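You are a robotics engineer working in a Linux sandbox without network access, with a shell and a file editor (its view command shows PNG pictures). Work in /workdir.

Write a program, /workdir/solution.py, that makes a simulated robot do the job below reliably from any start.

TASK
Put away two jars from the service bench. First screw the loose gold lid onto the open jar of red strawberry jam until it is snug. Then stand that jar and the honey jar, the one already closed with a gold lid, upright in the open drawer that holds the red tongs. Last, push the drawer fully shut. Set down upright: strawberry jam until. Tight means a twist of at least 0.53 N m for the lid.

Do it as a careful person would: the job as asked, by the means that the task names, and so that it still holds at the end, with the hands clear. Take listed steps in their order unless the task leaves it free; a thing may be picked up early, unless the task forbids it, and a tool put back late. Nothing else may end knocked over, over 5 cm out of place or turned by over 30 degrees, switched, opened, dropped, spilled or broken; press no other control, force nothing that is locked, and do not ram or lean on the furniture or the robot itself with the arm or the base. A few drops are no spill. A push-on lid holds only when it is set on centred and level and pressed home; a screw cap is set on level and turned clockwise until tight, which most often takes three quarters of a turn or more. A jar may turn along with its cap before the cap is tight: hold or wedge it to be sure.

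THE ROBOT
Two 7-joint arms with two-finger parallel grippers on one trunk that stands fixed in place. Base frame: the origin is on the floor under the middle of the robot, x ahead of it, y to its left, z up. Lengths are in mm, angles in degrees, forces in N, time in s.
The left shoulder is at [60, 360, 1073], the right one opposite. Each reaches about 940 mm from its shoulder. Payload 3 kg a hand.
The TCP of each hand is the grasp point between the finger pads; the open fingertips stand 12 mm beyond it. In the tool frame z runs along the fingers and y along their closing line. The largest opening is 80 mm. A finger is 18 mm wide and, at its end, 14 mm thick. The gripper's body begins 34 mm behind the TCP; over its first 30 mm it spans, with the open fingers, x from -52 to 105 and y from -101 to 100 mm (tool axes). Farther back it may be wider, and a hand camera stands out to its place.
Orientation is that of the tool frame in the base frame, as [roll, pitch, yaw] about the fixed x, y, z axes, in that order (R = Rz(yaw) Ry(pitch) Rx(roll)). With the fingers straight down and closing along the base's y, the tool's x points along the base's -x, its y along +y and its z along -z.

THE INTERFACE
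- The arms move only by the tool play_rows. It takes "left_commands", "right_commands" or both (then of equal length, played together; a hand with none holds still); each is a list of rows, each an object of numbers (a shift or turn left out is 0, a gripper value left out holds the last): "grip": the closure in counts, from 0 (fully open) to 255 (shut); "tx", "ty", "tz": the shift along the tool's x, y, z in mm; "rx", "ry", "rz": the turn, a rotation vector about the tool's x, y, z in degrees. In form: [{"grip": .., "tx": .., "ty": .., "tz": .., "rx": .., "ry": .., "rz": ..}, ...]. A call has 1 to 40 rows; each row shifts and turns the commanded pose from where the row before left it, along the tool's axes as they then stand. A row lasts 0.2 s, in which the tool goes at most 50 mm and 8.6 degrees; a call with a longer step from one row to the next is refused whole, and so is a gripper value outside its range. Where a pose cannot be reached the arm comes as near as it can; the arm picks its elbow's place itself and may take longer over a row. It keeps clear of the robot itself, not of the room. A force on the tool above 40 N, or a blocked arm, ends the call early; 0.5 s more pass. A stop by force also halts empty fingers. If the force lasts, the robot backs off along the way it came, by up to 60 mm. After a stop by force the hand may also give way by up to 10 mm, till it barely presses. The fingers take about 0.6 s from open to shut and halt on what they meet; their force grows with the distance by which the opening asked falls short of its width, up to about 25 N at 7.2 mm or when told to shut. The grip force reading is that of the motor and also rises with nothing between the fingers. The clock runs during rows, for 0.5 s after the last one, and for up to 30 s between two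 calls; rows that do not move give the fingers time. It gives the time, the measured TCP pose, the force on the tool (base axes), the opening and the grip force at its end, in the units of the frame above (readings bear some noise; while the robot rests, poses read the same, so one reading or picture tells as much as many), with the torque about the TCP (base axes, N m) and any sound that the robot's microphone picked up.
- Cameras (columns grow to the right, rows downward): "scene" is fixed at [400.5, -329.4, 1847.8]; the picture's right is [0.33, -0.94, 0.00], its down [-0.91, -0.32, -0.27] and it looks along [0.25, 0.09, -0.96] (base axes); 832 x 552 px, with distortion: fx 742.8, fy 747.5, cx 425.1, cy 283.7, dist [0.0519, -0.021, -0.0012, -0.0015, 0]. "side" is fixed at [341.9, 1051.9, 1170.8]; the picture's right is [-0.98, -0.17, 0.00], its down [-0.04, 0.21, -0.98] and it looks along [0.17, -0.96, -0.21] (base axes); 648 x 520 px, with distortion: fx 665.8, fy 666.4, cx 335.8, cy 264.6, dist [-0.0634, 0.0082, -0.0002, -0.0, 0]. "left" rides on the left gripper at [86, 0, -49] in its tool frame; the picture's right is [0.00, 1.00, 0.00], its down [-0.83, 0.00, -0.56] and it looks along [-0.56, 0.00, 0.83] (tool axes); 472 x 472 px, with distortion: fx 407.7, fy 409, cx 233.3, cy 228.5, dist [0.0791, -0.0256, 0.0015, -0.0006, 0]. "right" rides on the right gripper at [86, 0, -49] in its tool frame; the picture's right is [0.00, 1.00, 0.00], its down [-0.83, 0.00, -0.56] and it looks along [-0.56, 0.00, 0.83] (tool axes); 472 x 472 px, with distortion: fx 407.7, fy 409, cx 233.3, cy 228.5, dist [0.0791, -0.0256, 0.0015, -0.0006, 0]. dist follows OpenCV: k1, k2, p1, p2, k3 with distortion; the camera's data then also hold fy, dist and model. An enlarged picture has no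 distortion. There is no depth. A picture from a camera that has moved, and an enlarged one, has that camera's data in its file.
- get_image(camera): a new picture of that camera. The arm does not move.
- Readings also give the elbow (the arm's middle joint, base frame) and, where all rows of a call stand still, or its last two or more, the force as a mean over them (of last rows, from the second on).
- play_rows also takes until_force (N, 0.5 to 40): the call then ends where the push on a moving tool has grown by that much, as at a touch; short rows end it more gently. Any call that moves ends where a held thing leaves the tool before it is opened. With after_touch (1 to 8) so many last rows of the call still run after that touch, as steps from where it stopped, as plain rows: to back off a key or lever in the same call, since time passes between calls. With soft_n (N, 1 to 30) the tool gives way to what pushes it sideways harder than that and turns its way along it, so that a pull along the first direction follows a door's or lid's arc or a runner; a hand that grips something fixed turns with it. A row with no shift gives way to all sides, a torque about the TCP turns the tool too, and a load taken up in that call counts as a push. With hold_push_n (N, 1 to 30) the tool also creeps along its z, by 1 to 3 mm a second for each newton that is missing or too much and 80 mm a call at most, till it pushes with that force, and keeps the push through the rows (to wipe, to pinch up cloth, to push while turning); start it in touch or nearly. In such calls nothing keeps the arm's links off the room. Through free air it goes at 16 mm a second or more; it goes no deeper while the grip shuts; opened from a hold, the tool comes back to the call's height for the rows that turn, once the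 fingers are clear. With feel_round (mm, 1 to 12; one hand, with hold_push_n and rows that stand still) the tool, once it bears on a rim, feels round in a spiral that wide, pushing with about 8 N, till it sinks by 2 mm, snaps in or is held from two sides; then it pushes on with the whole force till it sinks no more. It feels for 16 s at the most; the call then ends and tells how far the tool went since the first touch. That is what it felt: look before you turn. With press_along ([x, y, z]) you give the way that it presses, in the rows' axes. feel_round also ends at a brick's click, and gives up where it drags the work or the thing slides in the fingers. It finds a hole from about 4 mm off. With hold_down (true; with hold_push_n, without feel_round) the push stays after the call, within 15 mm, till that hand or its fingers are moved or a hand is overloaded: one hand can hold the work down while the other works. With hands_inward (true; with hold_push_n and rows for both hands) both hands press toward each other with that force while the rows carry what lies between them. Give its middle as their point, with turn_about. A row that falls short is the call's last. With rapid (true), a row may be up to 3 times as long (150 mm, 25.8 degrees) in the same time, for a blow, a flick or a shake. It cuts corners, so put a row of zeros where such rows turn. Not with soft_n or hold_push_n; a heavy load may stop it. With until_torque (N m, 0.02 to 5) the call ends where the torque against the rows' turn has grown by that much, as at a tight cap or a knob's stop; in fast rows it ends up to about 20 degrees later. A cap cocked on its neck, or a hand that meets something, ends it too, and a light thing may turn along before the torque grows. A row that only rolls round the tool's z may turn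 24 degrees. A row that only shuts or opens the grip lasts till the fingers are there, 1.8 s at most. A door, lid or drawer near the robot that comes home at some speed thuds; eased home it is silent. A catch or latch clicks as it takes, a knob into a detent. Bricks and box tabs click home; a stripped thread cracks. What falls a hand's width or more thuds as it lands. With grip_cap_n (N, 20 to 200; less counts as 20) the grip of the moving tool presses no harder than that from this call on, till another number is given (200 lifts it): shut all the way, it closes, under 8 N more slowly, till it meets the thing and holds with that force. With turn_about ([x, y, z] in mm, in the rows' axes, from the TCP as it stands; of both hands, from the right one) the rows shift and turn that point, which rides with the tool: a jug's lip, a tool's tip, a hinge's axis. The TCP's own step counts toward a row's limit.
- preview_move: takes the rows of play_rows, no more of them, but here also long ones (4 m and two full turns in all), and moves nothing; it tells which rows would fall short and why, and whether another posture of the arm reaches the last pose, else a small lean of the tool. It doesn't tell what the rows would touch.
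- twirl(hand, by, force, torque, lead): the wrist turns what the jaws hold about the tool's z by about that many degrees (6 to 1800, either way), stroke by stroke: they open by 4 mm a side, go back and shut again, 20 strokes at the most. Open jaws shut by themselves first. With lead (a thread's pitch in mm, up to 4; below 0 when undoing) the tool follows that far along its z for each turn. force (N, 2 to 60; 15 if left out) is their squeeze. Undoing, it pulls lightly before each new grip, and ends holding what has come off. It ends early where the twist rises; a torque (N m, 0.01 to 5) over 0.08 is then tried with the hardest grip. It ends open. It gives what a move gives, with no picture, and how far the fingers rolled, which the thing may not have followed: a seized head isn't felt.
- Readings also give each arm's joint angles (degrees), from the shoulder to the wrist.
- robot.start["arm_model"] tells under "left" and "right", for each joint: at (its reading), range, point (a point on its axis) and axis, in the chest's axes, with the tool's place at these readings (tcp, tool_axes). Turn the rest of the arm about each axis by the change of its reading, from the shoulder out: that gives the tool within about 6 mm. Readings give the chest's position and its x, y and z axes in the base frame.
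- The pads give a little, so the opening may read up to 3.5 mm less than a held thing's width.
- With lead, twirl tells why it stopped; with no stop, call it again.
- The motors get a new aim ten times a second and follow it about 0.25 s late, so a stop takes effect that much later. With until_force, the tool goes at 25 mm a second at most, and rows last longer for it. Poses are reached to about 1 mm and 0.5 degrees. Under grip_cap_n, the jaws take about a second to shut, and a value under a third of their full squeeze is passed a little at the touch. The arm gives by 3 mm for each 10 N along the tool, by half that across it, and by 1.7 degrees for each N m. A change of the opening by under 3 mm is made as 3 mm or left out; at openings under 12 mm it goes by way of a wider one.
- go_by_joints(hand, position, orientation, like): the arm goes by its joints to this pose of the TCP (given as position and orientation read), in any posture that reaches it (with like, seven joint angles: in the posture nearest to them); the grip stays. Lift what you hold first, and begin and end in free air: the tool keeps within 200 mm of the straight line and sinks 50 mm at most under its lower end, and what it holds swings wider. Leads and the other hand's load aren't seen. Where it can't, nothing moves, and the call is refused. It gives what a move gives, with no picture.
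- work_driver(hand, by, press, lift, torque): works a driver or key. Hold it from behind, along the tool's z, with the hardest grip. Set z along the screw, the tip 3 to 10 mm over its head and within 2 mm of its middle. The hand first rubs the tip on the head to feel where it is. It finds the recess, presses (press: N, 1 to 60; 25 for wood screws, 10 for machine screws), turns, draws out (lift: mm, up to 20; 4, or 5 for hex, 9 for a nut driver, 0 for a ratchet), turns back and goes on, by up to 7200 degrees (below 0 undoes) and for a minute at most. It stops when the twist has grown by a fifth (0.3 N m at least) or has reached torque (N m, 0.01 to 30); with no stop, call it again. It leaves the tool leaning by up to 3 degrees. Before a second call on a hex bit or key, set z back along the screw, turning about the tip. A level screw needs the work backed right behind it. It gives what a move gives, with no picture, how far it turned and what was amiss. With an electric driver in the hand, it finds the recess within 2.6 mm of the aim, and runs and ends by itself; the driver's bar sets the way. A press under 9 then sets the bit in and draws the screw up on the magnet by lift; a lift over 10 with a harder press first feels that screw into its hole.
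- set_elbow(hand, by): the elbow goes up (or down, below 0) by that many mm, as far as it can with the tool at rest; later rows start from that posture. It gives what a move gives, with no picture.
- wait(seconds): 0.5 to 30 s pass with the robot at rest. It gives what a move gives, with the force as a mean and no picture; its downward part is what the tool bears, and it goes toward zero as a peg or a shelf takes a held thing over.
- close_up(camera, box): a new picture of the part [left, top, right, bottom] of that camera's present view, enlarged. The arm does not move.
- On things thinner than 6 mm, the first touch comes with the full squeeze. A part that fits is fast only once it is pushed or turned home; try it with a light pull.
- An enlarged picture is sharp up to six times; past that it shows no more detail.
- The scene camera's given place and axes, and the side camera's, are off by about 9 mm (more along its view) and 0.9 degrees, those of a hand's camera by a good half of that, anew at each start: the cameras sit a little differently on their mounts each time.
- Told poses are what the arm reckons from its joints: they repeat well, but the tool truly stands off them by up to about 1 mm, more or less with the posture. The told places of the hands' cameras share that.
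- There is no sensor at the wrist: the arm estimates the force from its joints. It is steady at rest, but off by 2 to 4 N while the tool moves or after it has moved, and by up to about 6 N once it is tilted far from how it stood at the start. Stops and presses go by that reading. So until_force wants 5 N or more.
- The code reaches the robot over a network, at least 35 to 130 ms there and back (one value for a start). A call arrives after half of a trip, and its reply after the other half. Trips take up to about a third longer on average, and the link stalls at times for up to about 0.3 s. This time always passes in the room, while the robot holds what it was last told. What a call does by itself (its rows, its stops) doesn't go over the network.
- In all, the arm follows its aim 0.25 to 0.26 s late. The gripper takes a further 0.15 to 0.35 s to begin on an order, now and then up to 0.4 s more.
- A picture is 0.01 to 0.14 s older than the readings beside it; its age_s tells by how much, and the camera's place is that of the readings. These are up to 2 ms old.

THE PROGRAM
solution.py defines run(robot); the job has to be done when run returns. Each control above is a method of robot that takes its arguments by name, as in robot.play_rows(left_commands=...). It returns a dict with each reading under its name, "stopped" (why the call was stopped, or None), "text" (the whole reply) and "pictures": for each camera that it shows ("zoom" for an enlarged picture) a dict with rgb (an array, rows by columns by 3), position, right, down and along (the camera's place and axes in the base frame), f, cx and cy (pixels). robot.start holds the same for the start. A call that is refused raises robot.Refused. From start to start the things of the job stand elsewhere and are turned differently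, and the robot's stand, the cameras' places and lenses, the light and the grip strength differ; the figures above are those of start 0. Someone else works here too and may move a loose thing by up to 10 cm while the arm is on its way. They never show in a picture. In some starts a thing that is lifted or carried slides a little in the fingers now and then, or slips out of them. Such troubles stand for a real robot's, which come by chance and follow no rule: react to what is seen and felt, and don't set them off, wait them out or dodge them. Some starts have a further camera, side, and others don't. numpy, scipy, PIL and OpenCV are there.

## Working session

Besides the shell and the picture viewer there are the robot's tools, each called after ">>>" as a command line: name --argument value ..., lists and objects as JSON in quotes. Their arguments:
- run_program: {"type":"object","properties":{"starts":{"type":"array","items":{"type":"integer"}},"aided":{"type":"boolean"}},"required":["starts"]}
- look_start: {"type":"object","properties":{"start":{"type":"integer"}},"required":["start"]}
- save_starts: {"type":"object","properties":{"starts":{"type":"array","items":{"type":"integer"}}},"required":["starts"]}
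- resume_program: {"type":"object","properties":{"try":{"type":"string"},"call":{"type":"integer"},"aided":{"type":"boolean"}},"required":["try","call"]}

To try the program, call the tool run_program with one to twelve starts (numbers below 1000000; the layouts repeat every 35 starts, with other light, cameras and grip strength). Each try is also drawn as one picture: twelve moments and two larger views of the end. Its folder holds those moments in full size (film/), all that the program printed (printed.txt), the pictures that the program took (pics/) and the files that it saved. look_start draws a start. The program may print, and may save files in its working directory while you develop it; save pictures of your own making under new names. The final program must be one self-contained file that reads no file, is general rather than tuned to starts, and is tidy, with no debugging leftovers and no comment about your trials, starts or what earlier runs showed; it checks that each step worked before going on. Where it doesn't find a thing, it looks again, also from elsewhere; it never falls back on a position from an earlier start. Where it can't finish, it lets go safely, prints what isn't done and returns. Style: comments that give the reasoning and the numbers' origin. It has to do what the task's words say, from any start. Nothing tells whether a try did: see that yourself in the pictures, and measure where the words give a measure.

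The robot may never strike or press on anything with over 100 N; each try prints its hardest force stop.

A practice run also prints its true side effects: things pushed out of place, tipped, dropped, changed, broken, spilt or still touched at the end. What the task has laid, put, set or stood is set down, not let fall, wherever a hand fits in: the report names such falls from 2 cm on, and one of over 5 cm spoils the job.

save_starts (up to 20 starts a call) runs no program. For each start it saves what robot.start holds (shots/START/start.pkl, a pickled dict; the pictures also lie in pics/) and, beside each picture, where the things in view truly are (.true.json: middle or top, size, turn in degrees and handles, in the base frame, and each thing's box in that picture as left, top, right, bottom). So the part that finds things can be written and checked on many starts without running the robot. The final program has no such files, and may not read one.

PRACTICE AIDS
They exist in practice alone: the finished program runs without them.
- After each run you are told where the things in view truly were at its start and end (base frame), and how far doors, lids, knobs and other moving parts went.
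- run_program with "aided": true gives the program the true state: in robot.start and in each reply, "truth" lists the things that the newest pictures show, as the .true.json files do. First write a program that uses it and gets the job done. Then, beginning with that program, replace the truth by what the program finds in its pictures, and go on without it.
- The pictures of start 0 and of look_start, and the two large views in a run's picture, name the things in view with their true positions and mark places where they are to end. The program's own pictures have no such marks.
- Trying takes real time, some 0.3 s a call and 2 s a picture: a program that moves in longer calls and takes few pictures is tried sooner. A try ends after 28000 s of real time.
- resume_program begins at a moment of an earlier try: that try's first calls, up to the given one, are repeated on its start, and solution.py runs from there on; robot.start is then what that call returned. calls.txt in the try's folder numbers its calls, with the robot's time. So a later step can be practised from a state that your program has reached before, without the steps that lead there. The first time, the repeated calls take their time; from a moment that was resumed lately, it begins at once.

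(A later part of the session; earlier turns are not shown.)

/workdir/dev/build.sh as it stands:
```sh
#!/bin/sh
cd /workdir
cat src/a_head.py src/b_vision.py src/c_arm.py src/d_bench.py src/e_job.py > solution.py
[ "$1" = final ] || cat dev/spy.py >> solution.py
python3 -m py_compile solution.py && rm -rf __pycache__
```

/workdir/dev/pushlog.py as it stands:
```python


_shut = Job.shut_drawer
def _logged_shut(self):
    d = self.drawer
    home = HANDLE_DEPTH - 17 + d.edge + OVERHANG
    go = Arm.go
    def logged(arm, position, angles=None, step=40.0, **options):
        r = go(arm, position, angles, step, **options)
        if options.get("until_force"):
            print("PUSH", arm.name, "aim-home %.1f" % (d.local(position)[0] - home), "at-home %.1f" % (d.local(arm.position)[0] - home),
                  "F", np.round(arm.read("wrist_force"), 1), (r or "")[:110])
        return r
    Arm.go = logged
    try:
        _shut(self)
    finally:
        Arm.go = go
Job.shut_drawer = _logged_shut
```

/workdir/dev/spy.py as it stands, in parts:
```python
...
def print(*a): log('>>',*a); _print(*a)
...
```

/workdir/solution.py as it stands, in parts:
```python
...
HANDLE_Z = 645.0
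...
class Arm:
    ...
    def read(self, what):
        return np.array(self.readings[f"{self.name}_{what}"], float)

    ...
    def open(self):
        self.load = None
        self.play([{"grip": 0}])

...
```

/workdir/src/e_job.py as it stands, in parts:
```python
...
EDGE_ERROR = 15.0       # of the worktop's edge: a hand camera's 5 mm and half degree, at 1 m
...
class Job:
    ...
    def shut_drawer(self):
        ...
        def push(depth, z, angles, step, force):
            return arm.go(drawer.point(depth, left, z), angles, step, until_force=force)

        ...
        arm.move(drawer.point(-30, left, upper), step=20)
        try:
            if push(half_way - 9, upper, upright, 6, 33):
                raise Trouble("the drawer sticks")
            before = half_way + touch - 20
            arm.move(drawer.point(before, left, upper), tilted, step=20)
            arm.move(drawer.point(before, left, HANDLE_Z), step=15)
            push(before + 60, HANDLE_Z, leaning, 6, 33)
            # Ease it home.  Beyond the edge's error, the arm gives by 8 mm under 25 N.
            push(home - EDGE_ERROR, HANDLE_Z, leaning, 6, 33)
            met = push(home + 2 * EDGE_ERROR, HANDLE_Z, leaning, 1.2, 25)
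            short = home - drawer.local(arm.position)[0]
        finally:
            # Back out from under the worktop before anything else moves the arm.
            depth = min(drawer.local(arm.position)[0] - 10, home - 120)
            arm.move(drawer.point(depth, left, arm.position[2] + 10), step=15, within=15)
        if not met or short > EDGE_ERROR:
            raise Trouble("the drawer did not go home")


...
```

>>> run_program --starts '[1045]'

```text
start 1045: the program ran to its end; ended at 234 s after 110 calls; force stops 1, the hardest at 42 N; side effects: none; picture: runs/041_start1045/film.png
truly, at the start (base frame, mm): strawberry jam jar middle [816.0, 10.0, 951.0], turned 72.0 degrees; honey jar middle [519.0, 526.0, 948.0], turned 40.0 degrees; second left service bench drawer middle [567.0, 322.0, 626.0], slid to 240.0 (shut 0.0, open 655.0); lid middle [519.0, 526.0, 992.0], turned 40.0 degrees; lid middle [639.0, 252.0, 907.0], turned -45.0 degrees; toast rack middle [643.0, 581.0, 960.0], turned -45.0 degrees; toaster browning dial middle [765.0, 609.0, 938.0], turned to 100.0 degrees (shut 0.0, open 250.0); toaster cancel button middle [725.0, 654.0, 938.0], slid to -0.0 (shut 0.0, open 2.0); toaster lever middle [821.0, 708.0, 1026.0], slid to -0.0 (shut 0.0, open 76.0)
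truly, at the end (base frame, mm): strawberry jam jar middle [503.0, 451.0, 661.0], turned -58.0 degrees; honey jar middle [588.0, 368.0, 658.0], turned 65.0 degrees; second left service bench drawer middle [737.0, 492.0, 626.0], slid to -0.0 (shut 0.0, open 655.0)
truly, parts that move: second left service bench drawer slides from 0 (shut) to 655 (open) mm: 240 at the start, -0 to 240 on the way, -0 at the end; toaster browning dial turns from 0 (shut) to 250 (open) degrees: 100 at the start, 100 to 100 on the way, 100 at the end; toaster cancel button slides from 0 (shut) to 2 (open) mm: -0 at the start, -0 to -0 on the way, -0 at the end; toaster lever slides from 0 (shut) to 76 (open) mm: -0 at the start, -0 to -0 on the way, -0 at the end; sandwich press switch turns from -7 (shut) to 7 (open) degrees: -7 at the start, -7 to -7 on the way, -7 at the end; top left service bench drawer slides from 0 (shut) to 655 (open) mm: 0 at the start, 0 to 0 on the way, 0 at the end; left service bench cupboard door turns from 0 (shut) to 94 (open) degrees: 0 at the start, 0 to 0 on the way, 0 at the end; third left service bench drawer slides from 0 (shut) to 655 (open) mm: 0 at the start, 0 to 0 on the way, 0 at the end
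The lid is tight: it took a twist of 0.86 N m.
PUSH right aim-home -86.0 at-home -88.0 F [-3.   0.5  1.6] 
PUSH right aim-home -93.0 at-home -95.1 F [-3.2 -2.7 -4.9] 
PUSH right aim-home -15.0 at-home -13.0 F [ 0.5  0.6 -0.7] 
PUSH right aim-home 30.0 at-home -2.3 F [-2.4 -0.6  1.1] stopped in row 19 (right hand): the force on the tool passed its limit at 42 N (the readings are from after th
```

```bash
cd /workdir && python3 - <<'EOF'
p='src/e_job.py'
s=open(p).read()
old="""            # Ease it home.  Beyond the edge's error, the arm gives by 8 mm under 25 N.
            push(home - EDGE_ERROR, HANDLE_Z, leaning, 6, 33)
            met = push(home + 2 * EDGE_ERROR, HANDLE_Z, leaning, 1.2, 25)
"""
new="""            push(home - EDGE_ERROR, HANDLE_Z, leaning, 6, 33)
            # Aim beyond the edge's error, as the arm gives under the push.  At 4 mm a
            # second, the quarter second that a stop takes adds only 7 N.
            met = push(home + 2 * EDGE_ERROR, HANDLE_Z, leaning, 0.8, 25)
"""
assert old in s
open(p,'w').write(s.replace(old,new))
EOF
dev/build.sh && cat dev/pushlog.py >> solution.py
```

```text
(no output)
```

>>> run_program --starts '[1045,1019]'

```text
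start 1045: the program ran to its end; ended at 239 s after 112 calls; force stops 1, the hardest at 40 N; side effects: none; picture: runs/042_start1045/film.png
truly, at the start (base frame, mm): strawberry jam jar middle [816.0, 10.0, 951.0], turned 72.0 degrees; honey jar middle [519.0, 526.0, 948.0], turned 40.0 degrees; second left service bench drawer middle [567.0, 322.0, 626.0], slid to 240.0 (shut 0.0, open 655.0); lid middle [519.0, 526.0, 992.0], turned 40.0 degrees; lid middle [639.0, 252.0, 907.0], turned -45.0 degrees; toast rack middle [643.0, 581.0, 960.0], turned -45.0 degrees; toaster browning dial middle [765.0, 609.0, 938.0], turned to 100.0 degrees (shut 0.0, open 250.0); toaster cancel button middle [725.0, 654.0, 938.0], slid to -0.0 (shut 0.0, open 2.0); toaster lever middle [821.0, 708.0, 1026.0], slid to -0.0 (shut 0.0, open 76.0)
truly, at the end (base frame, mm): strawberry jam jar middle [501.0, 451.0, 661.0], turned -43.0 degrees; honey jar middle [591.0, 363.0, 658.0], turned 65.0 degrees; second left service bench drawer middle [737.0, 492.0, 626.0], slid to -0.0 (shut 0.0, open 655.0)
truly, parts that move: second left service bench drawer slides from 0 (shut) to 655 (open) mm: 240 at the start, -0 to 240 on the way, -0 at the end; toaster browning dial turns from 0 (shut) to 250 (open) degrees: 100 at the start, 100 to 100 on the way, 100 at the end; toaster cancel button slides from 0 (shut) to 2 (open) mm: -0 at the start, -0 to -0 on the way, -0 at the end; toaster lever slides from 0 (shut) to 76 (open) mm: -0 at the start, -0 to -0 on the way, -0 at the end; sandwich press switch turns from -7 (shut) to 7 (open) degrees: -7 at the start, -7 to -7 on the way, -7 at the end; top left service bench drawer slides from 0 (shut) to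 655 (open) mm: 0 at the start, 0 to 0 on the way, 0 at the end; left service bench cupboard door turns from 0 (shut) to 94 (open) degrees: 0 at the start, 0 to 0 on the way, 0 at the end; third left service bench drawer slides from 0 (shut) to 655 (open) mm: 0 at the start, 0 to 0 on the way, 0 at the end
The lid is tight: it took a twist of 0.89 N m.
PUSH right aim-home -86.0 at-home -87.2 F [-2.1 -1.3  2.7] 
PUSH right aim-home -93.0 at-home -95.3 F [-2.2 -2.5 -2. ] 
PUSH right aim-home -15.0 at-home -13.3 F [-1.8 -0.7  0.7] 
PUSH right aim-home 30.0 at-home -4.8 F [-1.6  1.3  1.2] stopped in row 25 (right hand): the force on the tool passed its limit at 40 N (the readings are from after th

start 1019: the program ran to its end; ended at 323 s after 156 calls; force stops 1, the hardest at 43 N; side effects: none; picture: runs/042_start1019/film.png
truly, at the start (base frame, mm): strawberry jam jar middle [755.0, -687.0, 951.0], turned -149.0 degrees; second left service bench drawer inside top [798.0, -618.0, 610.0], turned -135.0 degrees; honey jar middle [977.0, -492.0, 948.0], turned -81.0 degrees; second left service bench drawer middle [747.0, -567.0, 626.0], slid to 240.0 (shut 0.0, open 655.0)
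truly, at the end (base frame, mm): strawberry jam jar middle [726.0, -637.0, 661.0], turned -90.0 degrees; honey jar middle [812.0, -553.0, 658.0], turned -119.0 degrees; second left service bench drawer middle [916.0, -737.0, 626.0], slid to -0.0 (shut 0.0, open 655.0)
truly, parts that move: second left service bench drawer slides from 0 (shut) to 655 (open) mm: 240 at the start, -0 to 240 on the way, -0 at the end; toaster browning dial turns from 0 (shut) to 250 (open) degrees: 100 at the start, 100 to 100 on the way, 100 at the end; top left service bench drawer slides from 0 (shut) to 655 (open) mm: 0 at the start, 0 to 0 on the way, 0 at the end; toaster cancel button slides from 0 (shut) to 2 (open) mm: -0 at the start, -0 to -0 on the way, -0 at the end; sandwich press switch turns from -7 (shut) to 7 (open) degrees: -7 at the start, -7 to -7 on the way, -7 at the end; sandwich press lid turns from 0 (shut) to 100 (open) degrees: -0 at the start, -0 to -0 on the way, -0 at the end; toaster lever slides from 0 (shut) to 76 (open) mm: -0 at the start, -0 to -0 on the way, -0 at the end; third left service bench drawer slides from 0 (shut) to 655 (open) mm: 0 at the start, 0 to 0 on the way, 0 at the end
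The lid is tight: it took a twist of 0.87 N m.
Trying again: the honey jar stands awkwardly.
PUSH right aim-home -86.0 at-home -87.0 F [-1.1  3.8  2.6] 
PUSH right aim-home -93.0 at-home -95.1 F [-3.1  3.  -0.3] 
PUSH right aim-home -15.0 at-home -14.0 F [-2.1  4.5 -3.7] 
PUSH right aim-home 30.0 at-home 9.9 F [ 0.4 -1.4  3.6] stopped in row 10 (right hand): the force on the tool passed its limit at 43 N (the readings are from after th
```

```bash
cd /workdir && cp dev/final_040.py solution.py && for r in 041_start1045 042_start1045 042_start1019 039_start1019; do echo "== $r"; grep -n "shut_drawer\|_logged_shut" runs/$r/log.txt | cut -c1-330; done
```

```text
== 041_start1045
96:   188.9 l logged<move<rise<travel<park<shut_drawer<_logged_shut [413.4, 192.3, 1200.3] [179.9, 0.4, -134.8] F [-1.2, -2.8, -2.2] Tz -0.02 op 80.0 0.2 q [-4, -33, 22, 129, 12, 82, 58]  
97:   191.7 l swing<travel<park<shut_drawer<_logged_shut [299.6, 500.3, 1299.9] [-179.9, -0.1, 180.0] F [2.1, -1.4, -0.6] Tz -0.05 op 80.0 0.1 q [-31, -46, 0, 124, 0, 101, -31]  
98:   194.8 r swing<travel<shut_drawer<_logged_shut [387.4, 55.4, 1200.3] [-179.8, 0.0, -135.1] F [1.3, 1.2, -0.2] Tz -0.05 op 80.0 0.0 q [48, -6, 3, 106, 0, 79, 6]  
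99:   198.0 r logged<move<travel<shut_drawer<_logged_shut [387.1, 56.0, 799.1] [179.9, 0.1, -135.1] F [2.9, 1.5, 0.5] Tz 0.05 op 80.0 0.0 q [50, 25, 1, 130, -1, 23, 7]  
100:   199.3 r close<shut_drawer<_logged_shut [387.1, 56.0, 799.2] [179.9, 0.1, -135.1] F [3.0, 1.4, 0.4] Tz 0.04 op 0.0 27.3 q [50, 25, 1, 130, -1, 23, 7]  
101:   201.3 r logged<move<shut_drawer<_logged_shut [387.5, 55.6, 708.6] [179.9, -0.1, -134.6] F [1.1, 4.2, 1.6] Tz 0.0 op 0.0 27.3 q [50, 39, 1, 126, -2, 14, 8]  
102:   207.2 r logged<push<shut_drawer<_logged_shut [476.1, 143.9, 708.9] [179.9, -0.2, -134.9] F [-3.0, 0.5, 1.6] Tz 0.03 op 0.0 27.4 q [48, 51, 1, 97, -2, 30, 6]  
104:   209.0 r logged<move<shut_drawer<_logged_shut [431.7, 98.5, 709.4] [179.9, 12.3, -135.4] F [0.4, 2.1, 0.3] Tz -0.03 op 0.0 26.5 q [52, 44, -1, 120, -3, 3, 10]  
105:   210.9 r logged<move<shut_drawer<_logged_shut [430.2, 97.2, 644.3] [-179.8, 11.8, -135.0] F [0.2, 3.2, 0.6] Tz 0.01 op 0.0 27.2 q [52, 54, -2, 114, -3, 0, 10]  
106:   214.3 r logged<push<shut_drawer<_logged_shut [471.3, 138.7, 643.1] [179.8, 27.8, -134.9] F [-3.2, -2.7, -4.9] Tz -0.05 op 0.0 26.8 q [55, 62, -5, 106, -2, -16, 11]  
108:   218.4 r logged<push<shut_drawer<_logged_shut [529.2, 196.8, 648.2] [179.8, 28.0, -135.0] F [0.5, 0.6, -0.7] Tz -0.04 op 0.0 27.0 q [52, 69, -3, 87, -3, -4, 10]  heard: click 
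110:   222.7 r logged<push<shut_drawer<_logged_shut [536.6, 204.5, 643.7] [-179.7, 27.6, -134.9] F [-2.4, -0.6, 1.1] Tz -0.06 op 0.0 0.0 q [53, 71, -4, 83, -2, -1, 10] STOP  the force on the tool passed its limit at 42 N (the readings are from after the stop); the commanded pose is  
112:   225.2 r logged<move<shut_drawer<_logged_shut [454.4, 120.9, 653.0] [-179.8, 27.8, -134.9] F [0.7, 0.6, -1.2] Tz -0.04 op 0.0 0.1 q [57, 59, -6, 113, -1, -19, 11]  
== 042_start1045
98:   193.4 l logged<move<rise<travel<park<shut_drawer<_logged_shut [413.5, 193.8, 1199.4] [179.9, -0.1, -134.6] F [0.7, -2.2, -0.4] Tz -0.23 op 80.0 0.0 q [-4, -33, 23, 129, 12, 82, 58]  
99:   196.2 l swing<travel<park<shut_drawer<_logged_shut [299.9, 500.2, 1300.2] [179.9, -0.1, 180.0] F [0.9, -2.2, -0.1] Tz 0.1 op 80.0 0.0 q [-31, -46, 0, 124, 0, 101, -31]  
100:   199.4 r swing<travel<shut_drawer<_logged_shut [388.9, 55.0, 1199.8] [-179.9, -0.1, -135.0] F [1.7, 1.8, -0.2] Tz 0.01 op 80.0 0.1 q [49, -6, 2, 106, 0, 79, 6]  
101:   202.3 r logged<move<travel<shut_drawer<_logged_shut [388.4, 55.1, 799.6] [-179.9, -0.1, -134.6] F [0.4, 1.0, 1.5] Tz 0.09 op 80.0 0.0 q [50, 25, 1, 130, -1, 24, 7]  
102:   203.7 r close<shut_drawer<_logged_shut [388.5, 55.7, 799.8] [179.8, 0.3, -134.5] F [2.2, 0.6, -1.8] Tz 0.12 op 0.0 27.5 q [50, 25, 1, 130, -1, 23, 6]  
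103:   205.7 r logged<move<shut_drawer<_logged_shut [388.5, 53.6, 709.1] [-179.8, -0.2, -134.5] F [1.3, 3.4, 0.2] Tz 0.05 op 0.0 26.9 q [50, 39, 0, 126, -2, 15, 7]  
104:   211.9 r logged<push<shut_drawer<_logged_shut [480.1, 145.8, 709.0] [179.9, -0.1, -134.8] F [-2.1, -1.3, 2.7] Tz 0.02 op 0.0 27.2 q [48, 52, 1, 96, -2, 31, 6]  
106:   213.6 r logged<move<shut_drawer<_logged_shut [433.9, 100.7, 709.1] [-179.9, 11.9, -134.8] F [-0.3, 2.4, 0.7] Tz -0.03 op 0.0 27.4 q [52, 44, -1, 119, -3, 4, 9]  
107:   215.6 r logged<move<shut_drawer<_logged_shut [433.1, 100.1, 644.8] [179.8, 12.2, -134.9] F [0.7, 2.3, 0.7] Tz 0.06 op 0.0 27.2 q [52, 54, -1, 113, -3, 0, 9]  
108:   218.8 r logged<push<shut_drawer<_logged_shut [473.7, 140.7, 642.7] [-179.8, 27.7, -134.9] F [-2.2, -2.5, -2.0] Tz -0.06 op 0.0 27.4 q [56, 62, -5, 105, -1, -16, 11]  
110:   222.9 r logged<push<shut_drawer<_logged_shut [531.1, 199.3, 648.3] [179.9, 28.3, -134.6] F [-1.8, -0.7, 0.7] Tz -0.03 op 0.0 27.1 q [52, 69, -3, 86, -2, -4, 9]  heard: click 
112:   228.4 r logged<push<shut_drawer<_logged_shut [536.7, 205.6, 642.2] [-180.0, 27.4, -134.6] F [-1.6, 1.3, 1.2] Tz -0.06 op 0.0 0.1 q [52, 71, -3, 82, -2, -1, 9] STOP  the force on the tool passed its limit at 40 N (the readings are from after the stop); the commanded pose is  
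114:   230.9 r logged<move<shut_drawer<_logged_shut [456.7, 123.2, 651.7] [-180.0, 27.9, -134.6] F [0.8, 2.2, -0.7] Tz -0.07 op 0.0 0.1 q [56, 59, -5, 112, -1, -19, 10]  
== 042_start1019
143:   272.7 r logged<move<rise<travel<shut_drawer<_logged_shut [636.4, -379.7, 1201.1] [179.9, 0.1, 134.4] F [0.4, 0.0, 0.1] Tz 0.12 op 80.0 0.0 q [1, 2, -3, 96, 0, 81, 43]  
144:   274.1 r swing<travel<shut_drawer<_logged_shut [556.0, -295.5, 1200.1] [179.8, 0.1, 134.8] F [1.7, -0.3, 1.7] Tz 0.02 op 80.0 0.2 q [5, -11, 1, 112, 0, 78, 52]  
145:   277.3 r logged<move<travel<shut_drawer<_logged_shut [554.6, -296.6, 800.6] [-180.0, -0.1, 134.3] F [0.4, -0.5, 3.3] Tz -0.02 op 80.0 0.1 q [5, 21, 1, 136, 0, 21, 53]  
146:   279.1 r close<shut_drawer<_logged_shut [554.5, -296.7, 800.6] [-180.0, -0.1, 134.3] F [0.6, -0.6, 2.9] Tz -0.02 op 0.0 27.6 q [5, 21, 1, 136, -1, 21, 53]  
147:   281.1 r logged<move<shut_drawer<_logged_shut [555.5, -296.6, 708.4] [-179.9, -0.2, 134.8] F [0.7, -0.8, 3.1] Tz 0.09 op 0.0 26.8 q [6, 36, 0, 131, -1, 11, 53]  
148:   287.0 r logged<push<shut_drawer<_logged_shut [643.9, -384.9, 708.5] [-179.7, 0.4, 134.8] F [-1.1, 3.8, 2.6] Tz 0.3 op 0.0 27.1 q [-3, 44, 1, 114, -3, 21, 45]  
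150:   288.8 r logged<move<shut_drawer<_logged_shut [598.4, -339.7, 710.3] [179.9, 11.6, 134.2] F [3.2, -0.5, 4.4] Tz 0.0 op 0.0 27.3 q [17, 40, -13, 128, -7, 4, 60]  
151:   290.8 r logged<move<shut_drawer<_logged_shut [597.3, -338.2, 644.4] [179.9, 11.9, 134.7] F [2.1, 1.0, 3.6] Tz -0.11 op 0.0 27.2 q [16, 51, -12, 122, -6, 0, 61]  
152:   294.1 r logged<push<shut_drawer<_logged_shut [638.5, -378.9, 643.7] [-179.9, 27.8, 134.9] F [-3.1, 3.0, -0.3] Tz 0.09 op 0.0 27.1 q [32, 62, -29, 118, -1, -9, 67]  
154:   298.3 r logged<push<shut_drawer<_logged_shut [694.9, -437.2, 645.0] [180.0, 28.0, 134.6] F [-2.1, 4.5, -3.7] Tz 0.05 op 0.0 26.9 q [21, 65, -26, 106, -4, -4, 62]  
156:   306.9 r logged<push<shut_drawer<_logged_shut [711.0, -453.9, 644.1] [-179.8, 27.7, 134.9] F [-17.3, 15.0, 4.5] Tz 0.17 op 0.0 27.7 q [17, 66, -25, 102, -5, -2, 60]  heard: click 
157:   309.4 r logged<push<shut_drawer<_logged_shut [711.0, -454.8, 642.8] [-179.6, 27.5, 135.0] F [0.4, -1.4, 3.6] Tz 0.1 op 9.9 0.1 q [17, 66, -24, 102, -4, -2, 60] STOP  the force on the tool passed its limit at 43 N (the readings are from after the stop); the commanded pose is  
159:   312.2 r logged<move<shut_drawer<_logged_shut [621.0, -361.3, 653.2] [179.9, 28.0, 134.8] F [0.4, -1.6, 1.9] Tz 0.07 op 0.0 0.2 q [37, 60, -29, 122, 2, -10, 66]  
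== 039_start1019
137:   266.8 r logged<move<rise<travel<shut_drawer<_logged_shut [635.3, -379.2, 1200.0] [179.8, 0.1, 134.9] F [0.5, -0.2, 1.1] Tz -0.03 op 80.0 0.0 q [2, 2, -4, 96, 0, 80, 43]  
138:   268.2 r swing<travel<shut_drawer<_logged_shut [555.1, -295.9, 1200.1] [179.9, 0.1, 134.7] F [1.8, 0.3, 3.0] Tz -0.13 op 80.0 0.1 q [6, -11, 1, 112, 0, 78, 52]  
139:   271.4 r logged<move<travel<shut_drawer<_logged_shut [554.4, -296.5, 800.5] [-179.9, -0.2, 134.7] F [1.1, 0.2, 3.2] Tz 0.03 op 80.0 0.0 q [6, 21, 1, 136, 0, 21, 53]  
140:   273.0 r close<shut_drawer<_logged_shut [554.3, -296.6, 800.2] [-180.0, -0.1, 134.7] F [1.2, 0.2, 3.2] Tz 0.02 op 0.0 24.6 q [6, 22, 1, 136, 0, 21, 53]  
141:   275.0 r logged<move<shut_drawer<_logged_shut [555.4, -296.0, 708.9] [-179.9, -0.1, 134.7] F [0.0, 0.3, 2.1] Tz 0.09 op 0.0 24.5 q [5, 36, 1, 131, -2, 11, 54]  
142:   281.0 r logged<push<shut_drawer<_logged_shut [642.2, -382.5, 708.7] [-179.9, -0.2, 134.9] F [-3.8, 2.3, 2.3] Tz -0.02 op 0.0 25.0 q [-4, 43, 1, 114, -2, 21, 44]  
144:   282.8 r logged<move<shut_drawer<_logged_shut [596.8, -338.7, 709.6] [179.9, 12.2, 134.8] F [-0.1, -0.6, 3.3] Tz 0.07 op 0.0 24.7 q [18, 41, -14, 128, -7, 3, 60]  
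145:   284.8 r logged<move<shut_drawer<_logged_shut [594.5, -336.6, 644.5] [180.0, 12.2, 134.8] F [1.4, -0.9, 3.9] Tz 0.09 op 0.0 25.1 q [17, 51, -12, 123, -5, -1, 61]  
146:   288.1 r logged<push<shut_drawer<_logged_shut [637.5, -378.3, 643.3] [-179.7, 27.5, 134.6] F [-3.1, 1.6, -2.5] Tz 0.15 op 0.0 25.1 q [32, 62, -28, 118, 0, -8, 66]  
148:   292.2 r logged<push<shut_drawer<_logged_shut [693.0, -434.7, 644.4] [180.0, 28.2, 134.8] F [-4.8, 4.0, -3.9] Tz 0.15 op 0.0 24.9 q [22, 65, -26, 106, -3, -5, 61]  
150:   300.2 r logged<push<shut_drawer<_logged_shut [712.6, -452.7, 643.4] [-179.7, 27.7, 135.1] F [-0.2, 1.7, 2.3] Tz -0.15 op 0.0 24.1 q [17, 66, -25, 101, -4, -2, 59] STOP  the force on the tool changed by as much as was asked; the commanded pose now lies on the row's line, as far  heard: click 
152:   303.0 r logged<move<shut_drawer<_logged_shut [619.1, -360.5, 653.8] [-179.8, 27.8, 135.1] F [1.1, -1.6, 1.6] Tz 0.3 op 0.0 25.0 q [37, 60, -29, 122, 2, -10, 66]  
```

```bash
cd /workdir && tail -16 runs/042_start1045/calls.txt; ls runs/042_start1045/film; grep -h "push<shut_drawer" runs/0[23]*/log.txt 2>/dev/null | grep STOP | sed 's/.*STOP//' | cut -c1-60 | sort | uniq -c
```

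```text
97 193.4 s play_rows
98 196.2 s go_by_joints
99 199.4 s go_by_joints
100 202.3 s play_rows
101 203.7 s play_rows
102 205.7 s play_rows
103 211.9 s play_rows
104 213.6 s play_rows
105 215.6 s play_rows
106 218.8 s play_rows
107 222.9 s play_rows
108 228.4 s play_rows
109 230.9 s play_rows
110 232.3 s play_rows
111 236.1 s play_rows
112 239.4 s go_by_joints
00_0s.png
01_17s.png
02_30s.png
03_48s.png
04_68s.png
05_90s.png
06_105s.png
07_124s.png
08_154s.png
09_183s.png
10_204s.png
11_239s.png
     14   the force on the tool changed by as much as was asked; the
```

```bash
cd /workdir && cat > solution.py <<'EOF'
import numpy as np
from scipy.spatial.transform import Rotation


def run(robot):
    r = robot.start
    way = np.array([1, 1, 0]) / 2 ** 0.5
    p0 = np.array(r["right_position"])
    for i in range(24):
        axes = Rotation.from_euler("xyz", r["right_orientation"], degrees=True).as_matrix()
        s = way @ axes
        r = robot.play_rows(right_commands=[dict(tx=float(s[0]), ty=float(s[1]), tz=float(s[2])), {}, {}])
        f = np.array(r["right_wrist_force"])
        print(i + 1, "went %.1f" % ((np.array(r["right_position"]) - p0) @ way), "z", r["right_position"][2],
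              "along %.1f" % (f @ way), "side %.1f" % (f @ [-way[1], way[0], 0]), "up", f[2], "T", r["right_wrist_torque"],
              (r["stopped"] or "")[:80], [l for l in r["text"].split("\n") if "heard" in l or "short" in l])
        if r["stopped"] or np.linalg.norm(f) > 30:
            break
    robot.get_image(camera="scene")
    robot.get_image(camera="right")
    try:
        robot.get_image(camera="side")
    except robot.Refused:
        pass
EOF
```

```text
(no output)
```

>>> resume_program --try "042_start1045" --call 107

```text
start 1045: the program ran to its end; ended at 244 s after 21 calls; force stops 1, the hardest at 40 N; side effects: bench u1 drawer3 is still touched; picture: runs/043_start1045/film.png
truly, at the start (base frame, mm): strawberry jam jar middle [816.0, 10.0, 951.0], turned 72.0 degrees; honey jar middle [519.0, 526.0, 948.0], turned 40.0 degrees; second left service bench drawer middle [567.0, 322.0, 626.0], slid to 240.0 (shut 0.0, open 655.0); lid middle [519.0, 526.0, 992.0], turned 40.0 degrees; lid middle [639.0, 252.0, 907.0], turned -45.0 degrees; toast rack middle [643.0, 581.0, 960.0], turned -45.0 degrees; toaster browning dial middle [765.0, 609.0, 938.0], turned to 100.0 degrees (shut 0.0, open 250.0); toaster cancel button middle [725.0, 654.0, 938.0], slid to -0.0 (shut 0.0, open 2.0); toaster lever middle [821.0, 708.0, 1026.0], slid to -0.0 (shut 0.0, open 76.0)
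truly, at the end (base frame, mm): honey jar middle [591.0, 363.0, 658.0], turned 65.0 degrees; second left service bench drawer middle [737.0, 492.0, 626.0], slid to -0.0 (shut 0.0, open 655.0); lid middle [591.0, 363.0, 702.0], turned 65.0 degrees; lid middle [501.0, 451.0, 710.0], turned 19.0 degrees; top left service bench drawer middle [737.0, 492.0, 768.0], slid to 0.0 (shut 0.0, open 655.0); third left service bench drawer middle [737.0, 492.0, 485.0], slid to 0.0 (shut 0.0, open 655.0); left service bench cupboard door middle [851.0, -21.0, 505.0], turned to 0.0 degrees (shut 0.0, open 94.0)
truly, parts that move: second left service bench drawer slides from 0 (shut) to 655 (open) mm: 240 at the start, -0 to 240 on the way, -0 at the end; toaster browning dial turns from 0 (shut) to 250 (open) degrees: 100 at the start, 100 to 100 on the way, 100 at the end; toaster cancel button slides from 0 (shut) to 2 (open) mm: -0 at the start, -0 to -0 on the way, -0 at the end; toaster lever slides from 0 (shut) to 76 (open) mm: -0 at the start, -0 to -0 on the way, -0 at the end; sandwich press switch turns from -7 (shut) to 7 (open) degrees: -7 at the start, -7 to -7 on the way, -7 at the end; top left service bench drawer slides from 0 (shut) to 655 (open) mm: 0 at the start, 0 to 0 on the way, 0 at the end; left service bench cupboard door turns from 0 (shut) to 94 (open) degrees: 0 at the start, 0 to 0 on the way, 0 at the end; third left service bench drawer slides from 0 (shut) to 655 (open) mm: 0 at the start, 0 to 0 on the way, 0 at the end
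1 went 1.1 z 647.9 along -0.4 side 0.6 up 0.9 T [-0.27, -0.08, -0.03]  []
2 went 1.8 z 647.9 along -0.6 side 0.0 up 0.7 T [-0.2, -0.09, -0.04]  []
3 went 3.1 z 647.7 along -2.2 side -1.1 up 1.0 T [0.05, -0.09, 0.02]  []
4 went 3.3 z 647.9 along -2.1 side -1.2 up 1.0 T [0.05, -0.07, 0.03]  []
5 went 4.6 z 647.9 along -0.6 side -0.6 up 0.7 T [-0.12, -0.06, 0.03]  []
6 went 5.2 z 647.6 along -3.2 side -1.3 up 0.2 T [-0.08, 0.04, 0.11]  []
7 went 5.4 z 647.2 along -3.9 side -1.8 up 0.0 T [-0.05, 0.04, 0.11]  []
8 went 6.2 z 646.2 along -5.8 side -0.4 up -1.1 T [-0.12, 0.01, 0.06]  []
9 went 6.3 z 645.9 along -6.2 side -0.6 up -0.7 T [-0.15, 0.06, 0.07]  []
10 went 6.4 z 645.9 along -8.1 side -1.8 up -0.8 T [-0.16, 0.09, 0.05]  []
11 went 6.6 z 645.4 along -10.8 side -1.3 up -0.5 T [-0.17, 0.14, 0.04]  []
12 went 6.8 z 644.6 along -12.6 side -0.4 up 0.4 T [-0.21, 0.13, 0.03]  []
13 went 7.1 z 644.3 along -14.6 side -1.7 up 0.4 T [-0.24, 0.15, 0.07]  []
14 went 7.5 z 644.0 along -15.3 side -0.9 up -0.2 T [-0.26, 0.19, 0.07]  []
15 went 7.6 z 643.9 along -17.6 side -1.9 up -0.4 T [-0.26, 0.2, 0.04]  []
16 went 8.0 z 642.9 along -21.4 side -1.3 up -0.3 T [-0.16, 0.14, 0.01]  []
17 went 8.2 z 642.2 along -22.3 side -1.5 up -0.2 T [-0.2, 0.13, -0.01]  []
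18 went 8.2 z 642.1 along -1.7 side 0.7 up 0.5 T [-0.25, -0.06, -0.05] stopped in row 2 (right hand): the force on the tool passed its limit at 40 N (t []
```

```bash
cd /workdir && cp dev/final_040.py solution.py; ls runs | tail -2; ls runs/$(ls runs | tail -1)/pics | tail -8
```

```text
042_start1045
043_start1045
157_scene.json
157_scene.png
158_right.json
158_right.png
159_side.json
159_side.png
```

View /workdir/runs/043_start1045/pics/159_side.png

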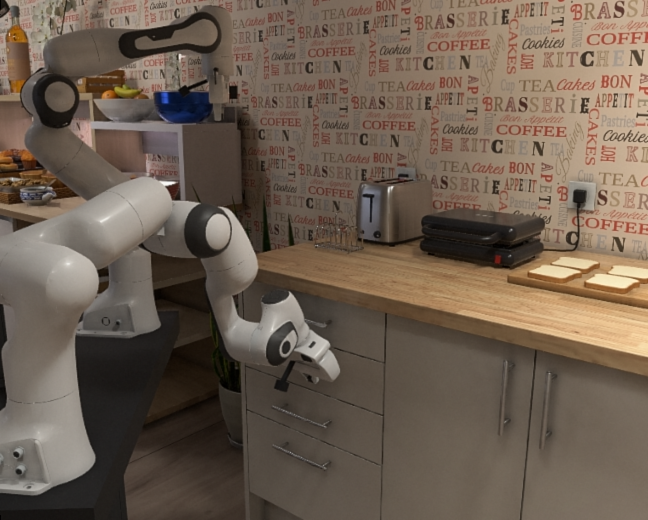

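```bash
cd /workdir && python3 - <<'EOF'
p='src/e_job.py'
s=open(p).read()
new="""            # Ease it home.  Beyond the edge's error, the arm gives by 8 mm under 25 N.
            push(home - EDGE_ERROR, HANDLE_Z, leaning, 6, 33)
            met = push(home + 2 * EDGE_ERROR, HANDLE_Z, leaning, 1.2, 25)
"""
old="""            push(home - EDGE_ERROR, HANDLE_Z, leaning, 6, 33)
            # Aim beyond the edge's error, as the arm gives under the push.  At 4 mm a
            # second, the quarter second that a stop takes adds only 7 N.
            met = push(home + 2 * EDGE_ERROR, HANDLE_Z, leaning, 0.8, 25)
"""
assert old in s
open(p,'w').write(s.replace(old,new))
EOF
dev/build.sh final && cmp solution.py dev/final_040.py && echo "same as the file of run 040"; grep -n "open(\|pickle\|truth\|import " solution.py
```

```text
same as the file of run 040
11:import copy
12:from collections import namedtuple
14:import cv2
15:import numpy as np
16:from scipy.ndimage import map_coordinates
17:from scipy.spatial.transform import Rotation
589:    def open(self):
832:                arm.open()
988:        arm.open()
1082:            holder.open()
1108:            arm.open()
1110:        holder.open()
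```

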